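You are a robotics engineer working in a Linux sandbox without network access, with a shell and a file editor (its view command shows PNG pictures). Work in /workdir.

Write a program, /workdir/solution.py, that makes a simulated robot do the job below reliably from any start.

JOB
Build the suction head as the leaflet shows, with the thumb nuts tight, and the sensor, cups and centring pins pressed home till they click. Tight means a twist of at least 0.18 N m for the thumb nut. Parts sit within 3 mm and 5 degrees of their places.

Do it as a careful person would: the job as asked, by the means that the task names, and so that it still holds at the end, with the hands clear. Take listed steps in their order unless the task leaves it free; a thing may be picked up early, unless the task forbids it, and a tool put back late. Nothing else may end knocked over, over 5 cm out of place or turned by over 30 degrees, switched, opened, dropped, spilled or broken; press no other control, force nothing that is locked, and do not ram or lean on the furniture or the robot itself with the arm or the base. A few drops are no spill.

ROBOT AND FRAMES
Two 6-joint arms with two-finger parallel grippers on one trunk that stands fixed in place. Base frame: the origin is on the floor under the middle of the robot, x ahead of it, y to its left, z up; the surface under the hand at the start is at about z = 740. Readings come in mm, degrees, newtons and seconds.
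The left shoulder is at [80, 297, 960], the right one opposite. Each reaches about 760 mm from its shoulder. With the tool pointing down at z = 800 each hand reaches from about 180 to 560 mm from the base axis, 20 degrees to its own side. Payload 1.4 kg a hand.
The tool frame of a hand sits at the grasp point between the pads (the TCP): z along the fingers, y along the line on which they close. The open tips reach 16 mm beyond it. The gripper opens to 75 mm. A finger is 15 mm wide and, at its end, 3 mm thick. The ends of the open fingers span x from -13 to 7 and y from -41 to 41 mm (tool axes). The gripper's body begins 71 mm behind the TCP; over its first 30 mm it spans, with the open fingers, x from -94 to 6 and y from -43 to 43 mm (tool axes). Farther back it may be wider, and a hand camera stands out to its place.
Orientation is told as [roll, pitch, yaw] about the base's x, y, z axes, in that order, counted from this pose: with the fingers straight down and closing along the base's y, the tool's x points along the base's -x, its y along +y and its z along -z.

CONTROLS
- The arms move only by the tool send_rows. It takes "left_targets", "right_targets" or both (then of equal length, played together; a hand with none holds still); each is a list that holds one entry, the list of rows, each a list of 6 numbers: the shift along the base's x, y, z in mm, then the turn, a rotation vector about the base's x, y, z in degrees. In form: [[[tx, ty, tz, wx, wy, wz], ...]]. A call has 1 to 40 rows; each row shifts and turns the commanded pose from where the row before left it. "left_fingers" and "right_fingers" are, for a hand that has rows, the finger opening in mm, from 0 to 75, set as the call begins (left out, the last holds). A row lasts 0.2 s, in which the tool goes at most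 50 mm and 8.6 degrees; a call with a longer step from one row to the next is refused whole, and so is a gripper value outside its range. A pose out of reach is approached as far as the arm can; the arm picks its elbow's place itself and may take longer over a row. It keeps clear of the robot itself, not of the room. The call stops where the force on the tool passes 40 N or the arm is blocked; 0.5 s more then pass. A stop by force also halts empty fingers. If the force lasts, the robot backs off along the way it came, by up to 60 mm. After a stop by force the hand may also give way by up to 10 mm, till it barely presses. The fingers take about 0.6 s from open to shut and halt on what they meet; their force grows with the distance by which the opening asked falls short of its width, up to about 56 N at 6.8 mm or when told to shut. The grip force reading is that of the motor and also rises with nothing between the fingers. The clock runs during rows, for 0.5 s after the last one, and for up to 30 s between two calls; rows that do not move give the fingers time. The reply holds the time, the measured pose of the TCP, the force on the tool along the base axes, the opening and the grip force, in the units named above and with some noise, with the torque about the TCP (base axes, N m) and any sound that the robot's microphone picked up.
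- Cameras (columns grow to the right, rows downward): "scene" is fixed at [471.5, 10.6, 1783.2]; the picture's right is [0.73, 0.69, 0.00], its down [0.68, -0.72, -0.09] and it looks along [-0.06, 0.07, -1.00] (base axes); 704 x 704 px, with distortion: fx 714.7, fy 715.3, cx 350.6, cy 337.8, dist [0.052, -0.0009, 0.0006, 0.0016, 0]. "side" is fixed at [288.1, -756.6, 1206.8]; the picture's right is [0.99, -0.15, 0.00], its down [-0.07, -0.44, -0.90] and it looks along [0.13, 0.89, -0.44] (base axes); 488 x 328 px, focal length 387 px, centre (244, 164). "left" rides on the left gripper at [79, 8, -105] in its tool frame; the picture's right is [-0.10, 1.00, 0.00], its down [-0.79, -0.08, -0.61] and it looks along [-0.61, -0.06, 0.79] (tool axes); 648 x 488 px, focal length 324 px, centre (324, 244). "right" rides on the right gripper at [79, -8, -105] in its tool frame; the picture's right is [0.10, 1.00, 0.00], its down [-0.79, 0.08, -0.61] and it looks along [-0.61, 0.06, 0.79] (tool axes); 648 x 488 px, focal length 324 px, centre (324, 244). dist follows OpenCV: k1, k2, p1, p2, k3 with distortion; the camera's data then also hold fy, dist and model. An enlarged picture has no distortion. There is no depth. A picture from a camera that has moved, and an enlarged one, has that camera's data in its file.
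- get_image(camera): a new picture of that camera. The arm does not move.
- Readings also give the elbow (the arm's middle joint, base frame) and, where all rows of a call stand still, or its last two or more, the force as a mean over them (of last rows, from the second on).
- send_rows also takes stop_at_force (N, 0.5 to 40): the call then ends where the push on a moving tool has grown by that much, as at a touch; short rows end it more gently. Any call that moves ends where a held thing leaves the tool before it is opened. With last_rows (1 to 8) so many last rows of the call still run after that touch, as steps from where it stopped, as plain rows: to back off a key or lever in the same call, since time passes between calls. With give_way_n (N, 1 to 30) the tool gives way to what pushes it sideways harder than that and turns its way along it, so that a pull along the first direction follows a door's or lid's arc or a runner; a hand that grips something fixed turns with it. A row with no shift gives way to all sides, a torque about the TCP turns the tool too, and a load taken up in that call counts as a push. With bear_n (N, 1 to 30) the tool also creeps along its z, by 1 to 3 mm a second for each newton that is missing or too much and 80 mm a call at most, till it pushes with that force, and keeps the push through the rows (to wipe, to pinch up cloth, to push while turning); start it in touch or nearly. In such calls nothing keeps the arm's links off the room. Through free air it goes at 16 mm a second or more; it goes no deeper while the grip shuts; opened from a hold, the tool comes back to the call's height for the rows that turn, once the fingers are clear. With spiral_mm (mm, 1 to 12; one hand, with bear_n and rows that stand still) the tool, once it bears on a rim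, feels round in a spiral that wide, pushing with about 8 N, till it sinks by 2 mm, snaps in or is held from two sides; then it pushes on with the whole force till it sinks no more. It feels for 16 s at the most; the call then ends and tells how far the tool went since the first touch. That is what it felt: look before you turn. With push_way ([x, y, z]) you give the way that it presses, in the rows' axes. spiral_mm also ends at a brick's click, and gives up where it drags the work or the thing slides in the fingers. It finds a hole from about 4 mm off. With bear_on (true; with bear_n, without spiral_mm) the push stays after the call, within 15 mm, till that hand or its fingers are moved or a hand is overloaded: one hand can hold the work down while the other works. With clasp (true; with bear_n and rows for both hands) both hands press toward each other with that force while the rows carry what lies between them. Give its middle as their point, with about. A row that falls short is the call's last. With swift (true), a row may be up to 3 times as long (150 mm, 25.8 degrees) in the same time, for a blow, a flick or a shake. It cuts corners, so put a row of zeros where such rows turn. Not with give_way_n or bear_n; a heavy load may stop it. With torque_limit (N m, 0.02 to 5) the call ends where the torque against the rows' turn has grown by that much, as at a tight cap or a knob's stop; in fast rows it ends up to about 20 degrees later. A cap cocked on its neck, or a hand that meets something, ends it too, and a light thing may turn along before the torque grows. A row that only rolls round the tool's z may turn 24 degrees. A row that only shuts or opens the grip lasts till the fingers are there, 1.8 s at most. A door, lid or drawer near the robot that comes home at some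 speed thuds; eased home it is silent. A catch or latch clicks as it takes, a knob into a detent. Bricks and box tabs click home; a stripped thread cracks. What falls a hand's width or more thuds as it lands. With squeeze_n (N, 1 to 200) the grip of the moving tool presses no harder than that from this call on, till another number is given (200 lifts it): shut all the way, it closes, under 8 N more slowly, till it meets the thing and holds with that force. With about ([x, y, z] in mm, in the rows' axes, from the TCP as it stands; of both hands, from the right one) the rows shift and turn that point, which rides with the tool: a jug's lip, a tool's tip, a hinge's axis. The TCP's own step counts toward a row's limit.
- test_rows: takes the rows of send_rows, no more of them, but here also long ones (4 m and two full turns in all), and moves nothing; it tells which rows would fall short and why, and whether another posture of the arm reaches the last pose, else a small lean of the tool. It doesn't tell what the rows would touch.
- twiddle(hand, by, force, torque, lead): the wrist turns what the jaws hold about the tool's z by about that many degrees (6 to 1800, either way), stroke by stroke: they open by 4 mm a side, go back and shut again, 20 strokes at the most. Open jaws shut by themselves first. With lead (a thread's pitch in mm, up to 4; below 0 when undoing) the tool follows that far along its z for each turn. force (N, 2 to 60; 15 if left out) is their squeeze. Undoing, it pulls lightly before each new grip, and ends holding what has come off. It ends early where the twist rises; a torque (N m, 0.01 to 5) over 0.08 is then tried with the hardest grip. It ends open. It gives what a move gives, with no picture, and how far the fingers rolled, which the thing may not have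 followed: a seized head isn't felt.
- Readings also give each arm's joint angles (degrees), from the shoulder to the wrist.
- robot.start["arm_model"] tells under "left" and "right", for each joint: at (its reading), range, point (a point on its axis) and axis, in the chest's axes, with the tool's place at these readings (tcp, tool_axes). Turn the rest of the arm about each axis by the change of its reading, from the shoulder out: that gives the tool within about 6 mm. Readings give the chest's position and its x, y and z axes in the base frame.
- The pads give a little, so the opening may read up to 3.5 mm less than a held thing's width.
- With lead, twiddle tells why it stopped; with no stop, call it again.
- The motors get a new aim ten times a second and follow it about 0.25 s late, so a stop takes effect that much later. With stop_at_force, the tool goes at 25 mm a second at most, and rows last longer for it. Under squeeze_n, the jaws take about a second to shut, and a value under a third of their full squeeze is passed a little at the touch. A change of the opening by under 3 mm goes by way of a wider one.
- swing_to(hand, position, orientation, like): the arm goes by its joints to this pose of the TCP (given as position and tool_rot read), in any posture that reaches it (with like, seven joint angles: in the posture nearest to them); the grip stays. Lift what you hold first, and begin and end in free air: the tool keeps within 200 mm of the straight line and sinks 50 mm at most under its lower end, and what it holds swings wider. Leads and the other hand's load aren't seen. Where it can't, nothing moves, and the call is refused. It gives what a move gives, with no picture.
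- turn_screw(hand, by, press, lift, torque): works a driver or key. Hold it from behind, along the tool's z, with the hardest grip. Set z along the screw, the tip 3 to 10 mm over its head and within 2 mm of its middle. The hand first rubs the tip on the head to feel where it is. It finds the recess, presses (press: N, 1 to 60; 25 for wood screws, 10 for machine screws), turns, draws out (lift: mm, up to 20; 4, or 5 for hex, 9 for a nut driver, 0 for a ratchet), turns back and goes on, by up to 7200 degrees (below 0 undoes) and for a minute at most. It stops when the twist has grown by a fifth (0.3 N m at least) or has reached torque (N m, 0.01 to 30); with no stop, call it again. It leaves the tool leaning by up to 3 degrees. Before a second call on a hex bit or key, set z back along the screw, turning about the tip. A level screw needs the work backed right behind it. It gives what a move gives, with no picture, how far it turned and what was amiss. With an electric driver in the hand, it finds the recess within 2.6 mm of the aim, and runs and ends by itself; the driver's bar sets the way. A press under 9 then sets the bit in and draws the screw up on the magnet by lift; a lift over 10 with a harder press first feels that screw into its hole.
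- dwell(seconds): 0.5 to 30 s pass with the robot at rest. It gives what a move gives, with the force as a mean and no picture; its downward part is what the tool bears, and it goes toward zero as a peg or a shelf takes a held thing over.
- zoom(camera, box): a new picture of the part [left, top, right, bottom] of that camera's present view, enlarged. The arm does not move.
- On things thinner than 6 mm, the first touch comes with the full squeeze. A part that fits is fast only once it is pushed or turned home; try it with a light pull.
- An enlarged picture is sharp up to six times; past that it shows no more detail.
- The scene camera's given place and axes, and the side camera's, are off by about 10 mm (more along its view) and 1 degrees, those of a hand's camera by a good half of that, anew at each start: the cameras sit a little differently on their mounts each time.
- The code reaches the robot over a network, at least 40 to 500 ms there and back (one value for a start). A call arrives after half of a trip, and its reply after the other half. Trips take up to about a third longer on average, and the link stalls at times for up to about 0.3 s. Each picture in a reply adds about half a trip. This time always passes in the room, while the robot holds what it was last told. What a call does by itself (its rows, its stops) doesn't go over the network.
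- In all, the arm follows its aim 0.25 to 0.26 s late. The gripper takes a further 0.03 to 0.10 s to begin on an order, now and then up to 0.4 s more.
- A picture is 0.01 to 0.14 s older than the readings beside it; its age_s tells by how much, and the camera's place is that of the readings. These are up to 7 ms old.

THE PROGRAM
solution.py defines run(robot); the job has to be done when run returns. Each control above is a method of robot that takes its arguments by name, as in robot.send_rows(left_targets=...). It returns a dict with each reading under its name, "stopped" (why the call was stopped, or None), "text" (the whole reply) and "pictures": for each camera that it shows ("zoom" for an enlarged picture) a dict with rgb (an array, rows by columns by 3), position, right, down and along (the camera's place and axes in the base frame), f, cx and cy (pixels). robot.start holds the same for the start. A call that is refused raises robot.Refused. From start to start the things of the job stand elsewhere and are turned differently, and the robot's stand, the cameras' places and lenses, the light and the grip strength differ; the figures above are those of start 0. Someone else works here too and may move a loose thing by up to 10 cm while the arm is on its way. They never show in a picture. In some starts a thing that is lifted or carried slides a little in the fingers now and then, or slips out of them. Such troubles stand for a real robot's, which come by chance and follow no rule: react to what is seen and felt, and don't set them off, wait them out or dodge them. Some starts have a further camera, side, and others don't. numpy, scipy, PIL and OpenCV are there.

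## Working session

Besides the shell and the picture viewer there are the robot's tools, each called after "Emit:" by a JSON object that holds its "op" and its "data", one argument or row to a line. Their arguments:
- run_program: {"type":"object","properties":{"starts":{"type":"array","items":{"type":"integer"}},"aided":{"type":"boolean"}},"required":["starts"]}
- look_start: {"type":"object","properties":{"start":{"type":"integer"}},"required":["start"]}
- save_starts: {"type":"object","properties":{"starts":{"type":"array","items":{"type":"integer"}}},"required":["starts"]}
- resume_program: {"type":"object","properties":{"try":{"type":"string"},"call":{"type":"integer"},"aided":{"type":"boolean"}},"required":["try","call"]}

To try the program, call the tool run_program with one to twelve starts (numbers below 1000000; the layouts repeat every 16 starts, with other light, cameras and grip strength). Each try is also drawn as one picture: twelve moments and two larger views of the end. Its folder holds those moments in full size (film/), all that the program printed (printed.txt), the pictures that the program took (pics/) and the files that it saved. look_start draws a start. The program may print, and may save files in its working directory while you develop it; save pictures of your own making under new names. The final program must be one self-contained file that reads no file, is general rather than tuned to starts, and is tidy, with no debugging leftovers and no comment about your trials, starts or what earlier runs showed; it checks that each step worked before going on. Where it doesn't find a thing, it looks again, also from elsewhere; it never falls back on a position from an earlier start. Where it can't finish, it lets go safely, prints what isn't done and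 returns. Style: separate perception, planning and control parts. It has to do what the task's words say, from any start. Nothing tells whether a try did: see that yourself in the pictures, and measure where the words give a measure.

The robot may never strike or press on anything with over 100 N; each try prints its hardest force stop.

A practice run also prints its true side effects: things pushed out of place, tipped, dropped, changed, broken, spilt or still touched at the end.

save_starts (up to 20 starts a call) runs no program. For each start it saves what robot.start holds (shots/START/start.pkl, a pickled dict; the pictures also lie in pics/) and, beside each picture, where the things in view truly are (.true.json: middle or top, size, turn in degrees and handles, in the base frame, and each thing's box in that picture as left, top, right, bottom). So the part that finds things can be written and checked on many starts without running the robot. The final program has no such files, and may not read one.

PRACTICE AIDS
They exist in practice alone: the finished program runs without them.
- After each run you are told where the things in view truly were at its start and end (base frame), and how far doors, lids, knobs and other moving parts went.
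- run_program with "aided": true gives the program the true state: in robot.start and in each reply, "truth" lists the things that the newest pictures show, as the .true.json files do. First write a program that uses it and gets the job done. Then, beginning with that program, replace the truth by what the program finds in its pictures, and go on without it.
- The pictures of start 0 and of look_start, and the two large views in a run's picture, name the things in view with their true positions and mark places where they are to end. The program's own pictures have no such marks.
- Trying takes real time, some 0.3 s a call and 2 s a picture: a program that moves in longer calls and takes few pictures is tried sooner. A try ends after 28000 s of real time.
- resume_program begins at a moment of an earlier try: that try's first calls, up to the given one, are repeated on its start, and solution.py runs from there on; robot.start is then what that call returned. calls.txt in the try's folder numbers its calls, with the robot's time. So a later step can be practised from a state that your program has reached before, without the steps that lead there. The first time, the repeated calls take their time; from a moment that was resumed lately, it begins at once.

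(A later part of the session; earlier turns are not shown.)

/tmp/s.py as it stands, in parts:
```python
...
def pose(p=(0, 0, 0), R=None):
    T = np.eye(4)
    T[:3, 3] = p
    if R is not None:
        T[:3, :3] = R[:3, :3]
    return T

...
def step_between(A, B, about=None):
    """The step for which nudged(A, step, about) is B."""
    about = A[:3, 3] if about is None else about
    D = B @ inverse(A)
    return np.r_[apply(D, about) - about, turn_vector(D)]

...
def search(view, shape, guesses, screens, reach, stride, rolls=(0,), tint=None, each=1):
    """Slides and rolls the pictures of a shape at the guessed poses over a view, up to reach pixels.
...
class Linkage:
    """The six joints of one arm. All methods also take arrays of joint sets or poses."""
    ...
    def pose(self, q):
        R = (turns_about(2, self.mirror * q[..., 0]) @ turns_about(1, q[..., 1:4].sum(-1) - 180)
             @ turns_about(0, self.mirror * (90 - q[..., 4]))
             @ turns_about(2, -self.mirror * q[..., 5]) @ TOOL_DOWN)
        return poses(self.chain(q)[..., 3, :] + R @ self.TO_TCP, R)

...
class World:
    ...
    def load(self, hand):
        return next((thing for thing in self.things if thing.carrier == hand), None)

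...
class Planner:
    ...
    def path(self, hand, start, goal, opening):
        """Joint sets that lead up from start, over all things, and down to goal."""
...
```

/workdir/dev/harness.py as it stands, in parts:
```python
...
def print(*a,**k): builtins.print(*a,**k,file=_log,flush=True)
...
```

```bash
cd /workdir && ls runs | tail -8; head -60 runs/018_start19/printed.txt | cut -c1-170; grep -h cpu runs/016*/printed.txt; grep -h SEATED runs/016_start19/printed.txt; nproc; free -g
```

```text
015_start16
015_start18
015_start19
016_start16
016_start18
016_start19
017_start19
018_start19
squeeze 200 23.9 50.6 [-0.93, 1.21, -0.74]
  0.15 turned 1.45 lag [ 3.  0. -1.  1. -5.  5.] [0.05, -0.08, -0.08] [0.8, 0.3, -0.6]  
  0.15 turned 2.44 lag [ 3. -1.  1. -1. -6.  0.] [-0.11, -0.06, -0.05] [0.6, 1.2, 0.3]  [-1.02, 0.84, -0.77]
  0.25 turned 3.28 lag [ 5. -0.  0. -0. -8. -7.] [-0.29, 0.05, -0.03] [0.5, 3.1, -0.5]  
  0.25 turned 3.38 lag [  5.   0.  -1.  -0. -11. -14.] [-0.26, 0.04, 0.12] [-0.5, 2.9, -0.6]  [-0.95, 0.37, -1.03]
  0.35 turned 3.75 lag [  5.  -0.  -0.  -0. -14. -16.] [-0.33, 0.05, 0.13] [0.3, 1.6, -0.5]  
  0.35 turned 3.85 lag [  6.   0.  -1.  -0. -14. -19.] [-0.43, 0.04, 0.1] [0.5, 1.9, 0.1]  
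  0.35 turned 4.05 lag [  6.   0.  -0.  -2. -13. -18.] [-0.49, 0.03, 0.12] [0.9, 2.2, -0.2]  
  0.35 turned 4.15 lag [  6.  -0.  -0.  -1. -14. -19.] [-0.48, 0.08, 0.11] [1.0, 2.1, 0.6]  [-0.89, 0.12, -1.2]
squeeze 8 23.9 10.8 [-0.41, 1.47, -0.76]
  0.2 turned 0.68 lag [ 3. -0.  1. -2. -7. -8.] [-0.23, -0.03, 0.04] [0.5, 2.0, 0.1]  
  0.3 turned 1.29 lag [  5.   0.  -1.   1. -11. -11.] [-0.14, 0.02, 0.13] [-0.1, 2.0, 0.1]  
  0.4 turned 2.10 lag [  5.  -0.  -0.   0. -15. -13.] [-0.18, 0.04, 0.14] [1.0, 0.8, -0.7]  
  0.5 turned 3.32 lag [  7.  -0.   0.  -1. -16. -14.] [-0.25, 0.05, 0.17] [1.5, 0.7, -0.4]  
squeeze 15 23.9 13.6 [-0.71, 1.0, -0.78]
  0.3 turned 0.50 lag [  5.   0.   0.  -2. -10. -14.] [-0.19, 0.01, 0.14] [0.4, 1.4, 0.5]  
  0.4 turned 1.07 lag [  6.  -0.   0.  -1. -14. -16.] [-0.17, 0.06, 0.17] [-0.1, 1.0, 0.7]  
  0.5 turned 1.89 lag [  6.  -0.   0.  -1. -19. -17.] [-0.22, 0.13, 0.12] [0.5, 0.0, -0.2]  
squeeze 200 23.5 50.4 [-0.56, 1.35, -0.82]
  0.45 turned 0.43 lag [  5.  -1.   1.  -2. -15. -22.] [-0.45, 0.14, 0.24] [-0.5, 1.5, 0.4]  
  0.45 turned 0.43 lag [  6.  -0.   0.  -1. -18. -24.] [-0.39, 0.13, 0.24] [0.5, 2.0, 0.6]  
  0.45 turned 0.53 lag [  6.   0.  -1.  -1. -18. -23.] [-0.44, 0.12, 0.25] [0.7, 1.5, -0.2]  [-1.23, -0.19, -1.18]
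  0.6 turned 0.82 lag [  8.  -0.   1.  -2. -21. -28.] [-0.53, 0.13, 0.3] [0.4, 2.8, -0.4]  
  0.6 turned 1.02 lag [  7.   0.  -1.  -1. -22. -29.] [-0.45, 0.22, 0.27] [0.6, 0.8, -0.1]  
  0.6 turned 1.22 lag [  8.   0.  -1.  -1. -22. -29.] [-0.47, 0.18, 0.31] [0.1, 1.1, -0.5]  [-1.25, -0.5, -1.29]
  0.8 turned 1.69 lag [  9.  -1.   0.  -3. -28. -35.] [-0.58, 0.26, 0.35] [1.4, 2.1, 0.9]  
  0.8 turned 2.19 lag [  9.  -0.  -0.  -2. -27. -35.] [-0.55, 0.26, 0.39] [1.6, -0.2, 1.0]  
  0.8 turned 2.53 lag [  9.   0.  -1.  -1. -29. -36.] [-0.58, 0.26, 0.4] [2.0, 0.9, 0.9]  [-1.3, -0.62, -1.39]
  1 turned 4.04 lag [ 11.   0.  -1.  -2. -29. -34.] [-0.6, 0.27, 0.36] [1.1, 2.4, 0.8]  
  1 turned 5.48 lag [ 12.   0.  -1.  -2. -28. -35.] [-0.64, 0.3, 0.4] [2.2, 2.4, 1.5]  
  1 turned 6.82 lag [ 12.  -0.   0.  -3. -28. -36.] [-0.53, 0.28, 0.49] [1.2, 2.5, 0.6]  [1.21, -2.97, -3.3]
  1.3 turned 9.83 lag [ 14.   0.   0.  -4. -30. -35.] [-0.49, 0.42, 0.37] [3.8, -0.5, 0.5]  
  1.3 turned 13.35 lag [ 15.  -0.  -0.  -4. -26. -31.] [-0.45, 0.51, 0.32] [2.9, 0.0, 1.2]  [7.66, -11.64, -9.08]
cpu 15 calls 458
cpu 38 calls 160
cpu 52 calls 244
cpu 57 calls 272
SEATED vacuum block 0.4  87.5
SEATED sensor 0.9 snap 128.4
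SEATED spacer sleeve 0.7  178.3
SEATED spacer sleeve 0.6  225.4
SEATED spacer sleeve 0.5  270.1
SEATED spacer sleeve 0.5  308.5
SEATED cup rail 0.5  362.8
SEATED cup rail 0.2  388.7
SEATED suction cup 1.1 snap 426.1
2
               total        used        free      shared  buff/cache   available
Mem:               3           0           3           0           0           3
Swap:              0           0           0
```

```bash
cd /workdir && cat > dev/t_tq.py <<'E'
import pickle,sys,re,numpy as np
sys.path.insert(0,'/workdir'); exec(''.join(open(f'/workdir/src/{f}.py').read() for f in('a_head','b_geom','c_shapes','f_arm')))
np.set_printoptions(suppress=True,precision=2,linewidth=200)
L=pickle.load(open('runs/018_start19/log.pkl','rb')); k=Linkage('left')
rows=[l for l in open('runs/018_start19/printed.txt') if 'turned' in l]
for l in rows[::2]:
    lag=np.array([float(x) for x in re.search(r'lag \[(.*?)\]',l).group(1).split()])/10
    tq,F=[np.array(eval(x)) for x in re.findall(r'\[[^\]]*,[^\]]*\]',l)[:2]]
    r=[e['r'] for e in L if 'left_ft_torque' in e['r'] and np.allclose(e['r']['left_ft_torque'],tq)][0]
    q=np.delete(r['left_joint angles'],2); T=k.pose(q)
    J=np.array([step_between(T,k.pose(q+np.eye(6)[j]*.01))/.01 for j in range(6)]); J[:,:3]*=180/np.pi/1000
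    tj=J@np.r_[F,tq]; mine=-np.radians(lag)*[80,80,80,10,10,10]
    print(l.split()[0],tj,mine,'wrench',np.linalg.solve(J,mine))
print(q,T[:3,2])
E
python3 dev/t_tq.py
```

```text
0.15 [-0.39  0.32  0.18  0.04  0.15 -0.15] [-0.42 -0.    0.14 -0.02  0.09 -0.09] wrench [ 0.29  1.4  -0.27 -0.24 -0.14 -0.14]
0.25 [-1.15  0.34  0.68  0.35  0.19  0.03] [-0.7   0.   -0.    0.    0.14  0.12] wrench [ 0.9   0.5   0.   -0.06  0.11  0.12]
0.35 [-0.76  0.16  0.28  0.06  0.1   0.23] [-0.7   0.    0.    0.    0.24  0.28] wrench [ 0.56  0.31  0.   -0.04  0.07  0.34]
0.35 [-1.22 -0.13  0.1  -0.07  0.19  0.26] [-0.84 -0.    0.    0.03  0.23  0.31] wrench [ 0.81  0.32  0.11 -0.02  0.18  0.36]
0.2 [-0.88 -0.09  0.2   0.1   0.22  0.06] [-0.42  0.   -0.14  0.03  0.12  0.14] wrench [ 0.91 -0.8   0.33  0.23  0.23  0.23]
0.4 [-0.86  0.27  0.17 -0.01  0.18  0.16] [-0.7   0.    0.   -0.    0.26  0.23] wrench [ 0.62  0.34  0.   -0.02  0.04  0.3 ]
0.3 [-0.75 -0.31 -0.03  0.    0.21  0.15] [-0.7  -0.   -0.    0.03  0.17  0.24] wrench [ 0.73  0.27  0.11 -0.01  0.16  0.27]
0.5 [-0.36 -0.05 -0.13 -0.16 -0.04  0.24] [-0.84  0.   -0.    0.02  0.33  0.3 ] wrench [0.71 0.33 0.05 0.01 0.06 0.4 ]
0.45 [-1.09 -0.42 -0.04 -0.02  0.19  0.35] [-0.84  0.   -0.    0.02  0.31  0.42] wrench [ 0.55  0.24  0.05 -0.03  0.12  0.5 ]
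0.6 [-1.34  0.09  0.41  0.13  0.21  0.45] [-1.12  0.   -0.14  0.03  0.37  0.49] wrench [ 1.38 -0.54  0.33  0.18  0.33  0.62]
0.6 [-0.69  0.06  0.12 -0.07 -0.01  0.51] [-1.12 -0.    0.14  0.02  0.38  0.51] wrench [ 0.37  1.31 -0.17 -0.26  0.03  0.54]
0.8 [-1.09 -1.01 -0.99 -0.67  0.07  0.63] [-1.26  0.    0.    0.03  0.47  0.61] wrench [ 0.87  0.35  0.11 -0.02  0.18  0.74]
1 [-1.61 -0.64 -0.21 -0.15  0.2   0.57] [-1.54 -0.    0.14  0.03  0.51  0.59] wrench [ 0.87  1.53 -0.12 -0.25  0.09  0.66]
1 [-1.82 -0.46 -0.06 -0.05  0.32  0.63] [-1.68  0.   -0.    0.05  0.49  0.63] wrench [ 1.59  0.71  0.16 -0.05  0.31  0.7 ]
1.3 [-1.71 -0.96 -0.99 -0.58  0.09  0.57] [-2.09  0.    0.    0.07  0.45  0.54] wrench [ 2.51  1.19  0.21 -0.09  0.44  0.53]
[59.9 47.2 76.1 18.4 97.   0.6] [ 0.41 -0.47 -0.78]
```

```bash
cd /workdir && cat dev/t_pl3.py dev/off.py dev/t_sv.py dev/t_pl4.py dev/ed.py; ls runs/007_start27/pics | head -20; ls shots/11 shots/11/pics
```

```text
from t_pl import *
for s in map(int,sys.argv[1:]):
    W=world(s); P=Planner(W); t=time.time(); out=[]
    for seats in leaflet_steps(W.frame):
        todo=list(seats)
        while todo:
            route,leg=next_route(P,todo)
            if route is None:
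                x=todo[0]; p=next(p for p in W.things if p.kind is x.kind and p.carrier=='table'); out.append('%s:NONE%s'%(x.kind.name.split()[-1][:2],p.local[:2,3].round()))
            else:
                x,p=route.seat,route.part; W.hand_over(p,'table'); p.local=inverse(leg.tool@slanted(-leg.slant))@p.local; p.carrier=leg.hand; n=route.next_leg(leg.hand,leg.width)
                out.append('%s:%s%.1f%s'%(x.kind.name.split()[-1][:2],leg.hand[0],leg.cost,'' if n.action=='seat' else '('+str(n.action)+')')+('~%d'%leg.slant if leg.slant else '')+('@%d'%inverse(p.local)[0,3] if x.kind is RAIL else ''))
            p.carrier='frame'; p.local=x.base.local@x.local; x.part=p; todo.remove(x)
            if x.kind is NUT and route: out[-1]+='/%d'%P.stroke(leg.hand,p,0)[1]
    print(s%16,'%.0fs'%(time.time()-t),' '.join(out),flush=True)
"""offline helpers"""
import sys, glob, pickle, json, cv2, numpy as np
sys.path.insert(0,'/workdir'); sys.path.insert(0,'/workdir/dev')
from mont import montage
def load(run):
    """log entries with pictures; rgb attached lazily via e['file']"""
    L=pickle.load(open(f'/workdir/runs/{run}/log.pkl','rb'))
    files=sorted(f for f in glob.glob(f'/workdir/runs/{run}/pics/*.png') if not f.split('/')[-1].startswith('000_'))
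    P=[e for e in L if e['pics']]
    assert len(P)==len(files),(len(P),len(files))
    for e,f in zip(P,files):
        e['file']=f; e['cam']=e['kw']['camera']; e['pic']=list(e['pics'].values())[0]
    return L,P
def rgb(e): return cv2.imread(e['file'])[:,:,::-1].copy()
def src(*names):
    ns={}
    for f in sorted(glob.glob('/workdir/src/*.py')):
        if not names or any(f.split('/')[-1].startswith(n) for n in names): exec(compile(open(f).read(),f,'exec'),ns)
    return ns
def draw(G,view,things,T,screens=(),img=None,col=(0,255,255),s=1):
    if img is None: img=cv2.resize(view.rgb[:,:,::-1],None,fx=s,fy=s,interpolation=cv2.INTER_CUBIC).copy()
    for k,(shape,at) in enumerate(things):
        others=[(sh,T@a) for j,(sh,a) in enumerate(things) if j!=k]
        _,px,_=G['visible_edges'](view,shape,T@at,others+list(screens),4)
        for u,v in px: img[int(round((v+.5)*s-.5)),int(round((u+.5)*s-.5))]=col
    return img
from sv import *
import time
np.set_printoptions(precision=1,suppress=True,linewidth=200)
CROPS=[]
NAME={'tray sensor':'sensor','suction head frame':'frame'}
def test(s,pics,show=False):
    W=World(None); S=Survey(W); S.next={}; t=time.time(); ok=S.update(pics); t=time.time()-t
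    tr=truth(s); F=[x for x in tr if x['name']=='suction head frame'][0]; A=pose(F['centre'][:2]+[740],turn(F['yaw']*Z))@inverse(W.calibration.frame())
    out=[]; miss=[]
    for x in tr:
        n=NAME.get(x['name'],x['name']); c=[(np.linalg.norm(apply(A@W.pose(th),th.kind.shape.middle)[:2]-x['centre'][:2]),th) for th in W.things if th.kind.name==n]
        if n!='frame' and any(th.kind.name==n for th in W.things): out.append(min(d for d,_ in c)); miss+=[(n,x['centre'])]*int(out[-1]>6)
    print(s,ok,'%.1fs'%t,'n',len(W.things),'yaw',round(heading(A[:3,0]),1),'err',np.sort(out)[-3:],'low',sorted((float(round(th.score,2)),th.kind.name[-6:]) for th in W.things[1:])[:2],'next',{k[-6:]:float(v) for k,v in S.next.items()},
          'odd',[(th.kind.name[-4:],round(angle(th.local[:3,2],Z))) for th in W.things if angle(th.local[:3,2],Z)>6])
    im=S.view.rgb[:,:,::-1].copy(); B=inverse(S.camera)
    for th in W.things:
        for u in visible_edges(S.view,th.kind.shape,B@W.pose(th),[Placed(o.kind.shape,B@W.pose(o)) for o in W.things if o is not th],3)[1].round().astype(int): im[u[1],u[0]]=(0,255,255)
    odd=[apply(W.pose(th),th.kind.shape.middle) for th in W.things[1:] if th.score<1.0 and not th.kind.deck or angle(th.local[:3,2],Z)>30]+[apply(inverse(A),c) for n,c in miss]
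    for p in odd:
        u,v=S.view.project(apply(B,p)).astype(int); c=cv2.resize(np.pad(im,((60,60),(60,60),(0,0)))[v:v+120,u:u+120],None,fx=2,fy=2,interpolation=cv2.INTER_CUBIC); cv2.putText(c,str(s),(3,14),0,.5,(255,255,255)); CROPS.append(c)
    cv2.imwrite(f'/workdir/v/sv{s}.png',im); return W,S
def pictures(run):
    L,P=load(run); return [dict(e['pic'],rgb=rgb(e)) for e in P if e['name']=='zoom' and e['cam']=='scene']
if __name__=='__main__':
    for s in map(int,sys.argv[1:]): W,S=test(s,pictures(f'007_start{s}'))
    montage(CROPS,'/workdir/v/a.png',8)
from t_pl import *
def hexp(x,yaw):
    for t,w,c in hexagon_pinches((-30,-15,0,8,15,22,30,36,42,48)): yield pose((x,0,0),turn(yaw*Z))@t,w,0
def side(x):
    for t,w,c in pinches(28,(0,16),(10,),range(-45,61,15),depths=(10,)): yield pose((x,0,0))@t,w,0
def tilted(gr,a):
    gr=list(gr)
    for s in ((1,-1) if a else (1,)):
        for t,w,c in gr:
            for up in ((0,4,8) if a else (0,)): yield pose(up*Z)@t@pose((0,0,9))@pose(R=turn(s*a*X))@pose((0,0,-9)),w,0
fam={'mid0':lambda:hexp(0,0),'mid60':lambda:[*hexp(0,60),*hexp(0,-60)],'mid30':lambda:[*hexp(0,30),*hexp(0,-30)],
 'end0':lambda:[*hexp(55,0),*hexp(-55,0)],'end30':lambda:[g for x in(55,-55) for y in(30,-30) for g in hexp(x,y)],'end60':lambda:[g for x in(55,-55) for y in(60,-60) for g in hexp(x,y)],
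 'side0':lambda:side(0),'side80':lambda:[*side(80),*side(-80)],'side105':lambda:[*side(105),*side(-105)]}
for s in map(int,sys.argv[1:]):
    W=world(s); P=Planner(W); p=max((t for t in W.things if t.kind is RAIL),key=lambda t:t.local[0,3])
    for state in('bare','built'):
        if state=='built':
            for seats in list(itertools.islice(leaflet_steps(W.frame),2)):
                for x in seats:
                    q=next(t for t in W.things if t.kind is x.kind and t.carrier=='table'); q.carrier='frame'; q.local=x.local
        te=Terrain(W,[p]); out=[]
        for n,f in fam.items():
            r=[]
            for a in (0,12,24):
                g=Grips(RAIL,tilted(f(),a)); tools=W.pose(p)@RAIL.turns(15)@g.tools[:,None]
                c=min((P.weigh(h,tools,g.widths,te)[0]-2*tools[...,2,1]**2).min() for h in HANDS); r.append('%.1f'%c if c<99 else '-')
            out.append(n+' '+'/'.join(r))
        print(s%16,state,' | '.join(out))
def sub(f,a,b):
    s=open('/workdir/src/'+f).read(); assert s.count(a)==1,(f,a,s.count(a)); open('/workdir/src/'+f,'w').write(s.replace(a,b))
def between(f,a,b,new):
    s=open('/workdir/src/'+f).read(); assert s.count(a)==1,(f,a,s.count(a)); i=s.index(a); j=s.index(b,i) if b else len(s); open('/workdir/src/'+f,'w').write(s[:i]+new+s[j:])
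000_left.json
000_left.png
000_right.json
000_right.png
000_scene.json
000_scene.png
000_side.json
000_side.png
003_scene.json
003_scene.png
004_zoom.json
004_zoom.png
005_zoom.json
005_zoom.png
006_zoom.json
006_zoom.png
007_zoom.json
007_zoom.png
008_zoom.json
008_zoom.png
shots/11:
pics
start.pkl

shots/11/pics:
000_left.json
000_left.png
000_left.true.json
000_right.json
000_right.png
000_right.true.json
000_scene.json
000_scene.png
000_scene.true.json
000_side.json
000_side.png
000_side.true.json
```

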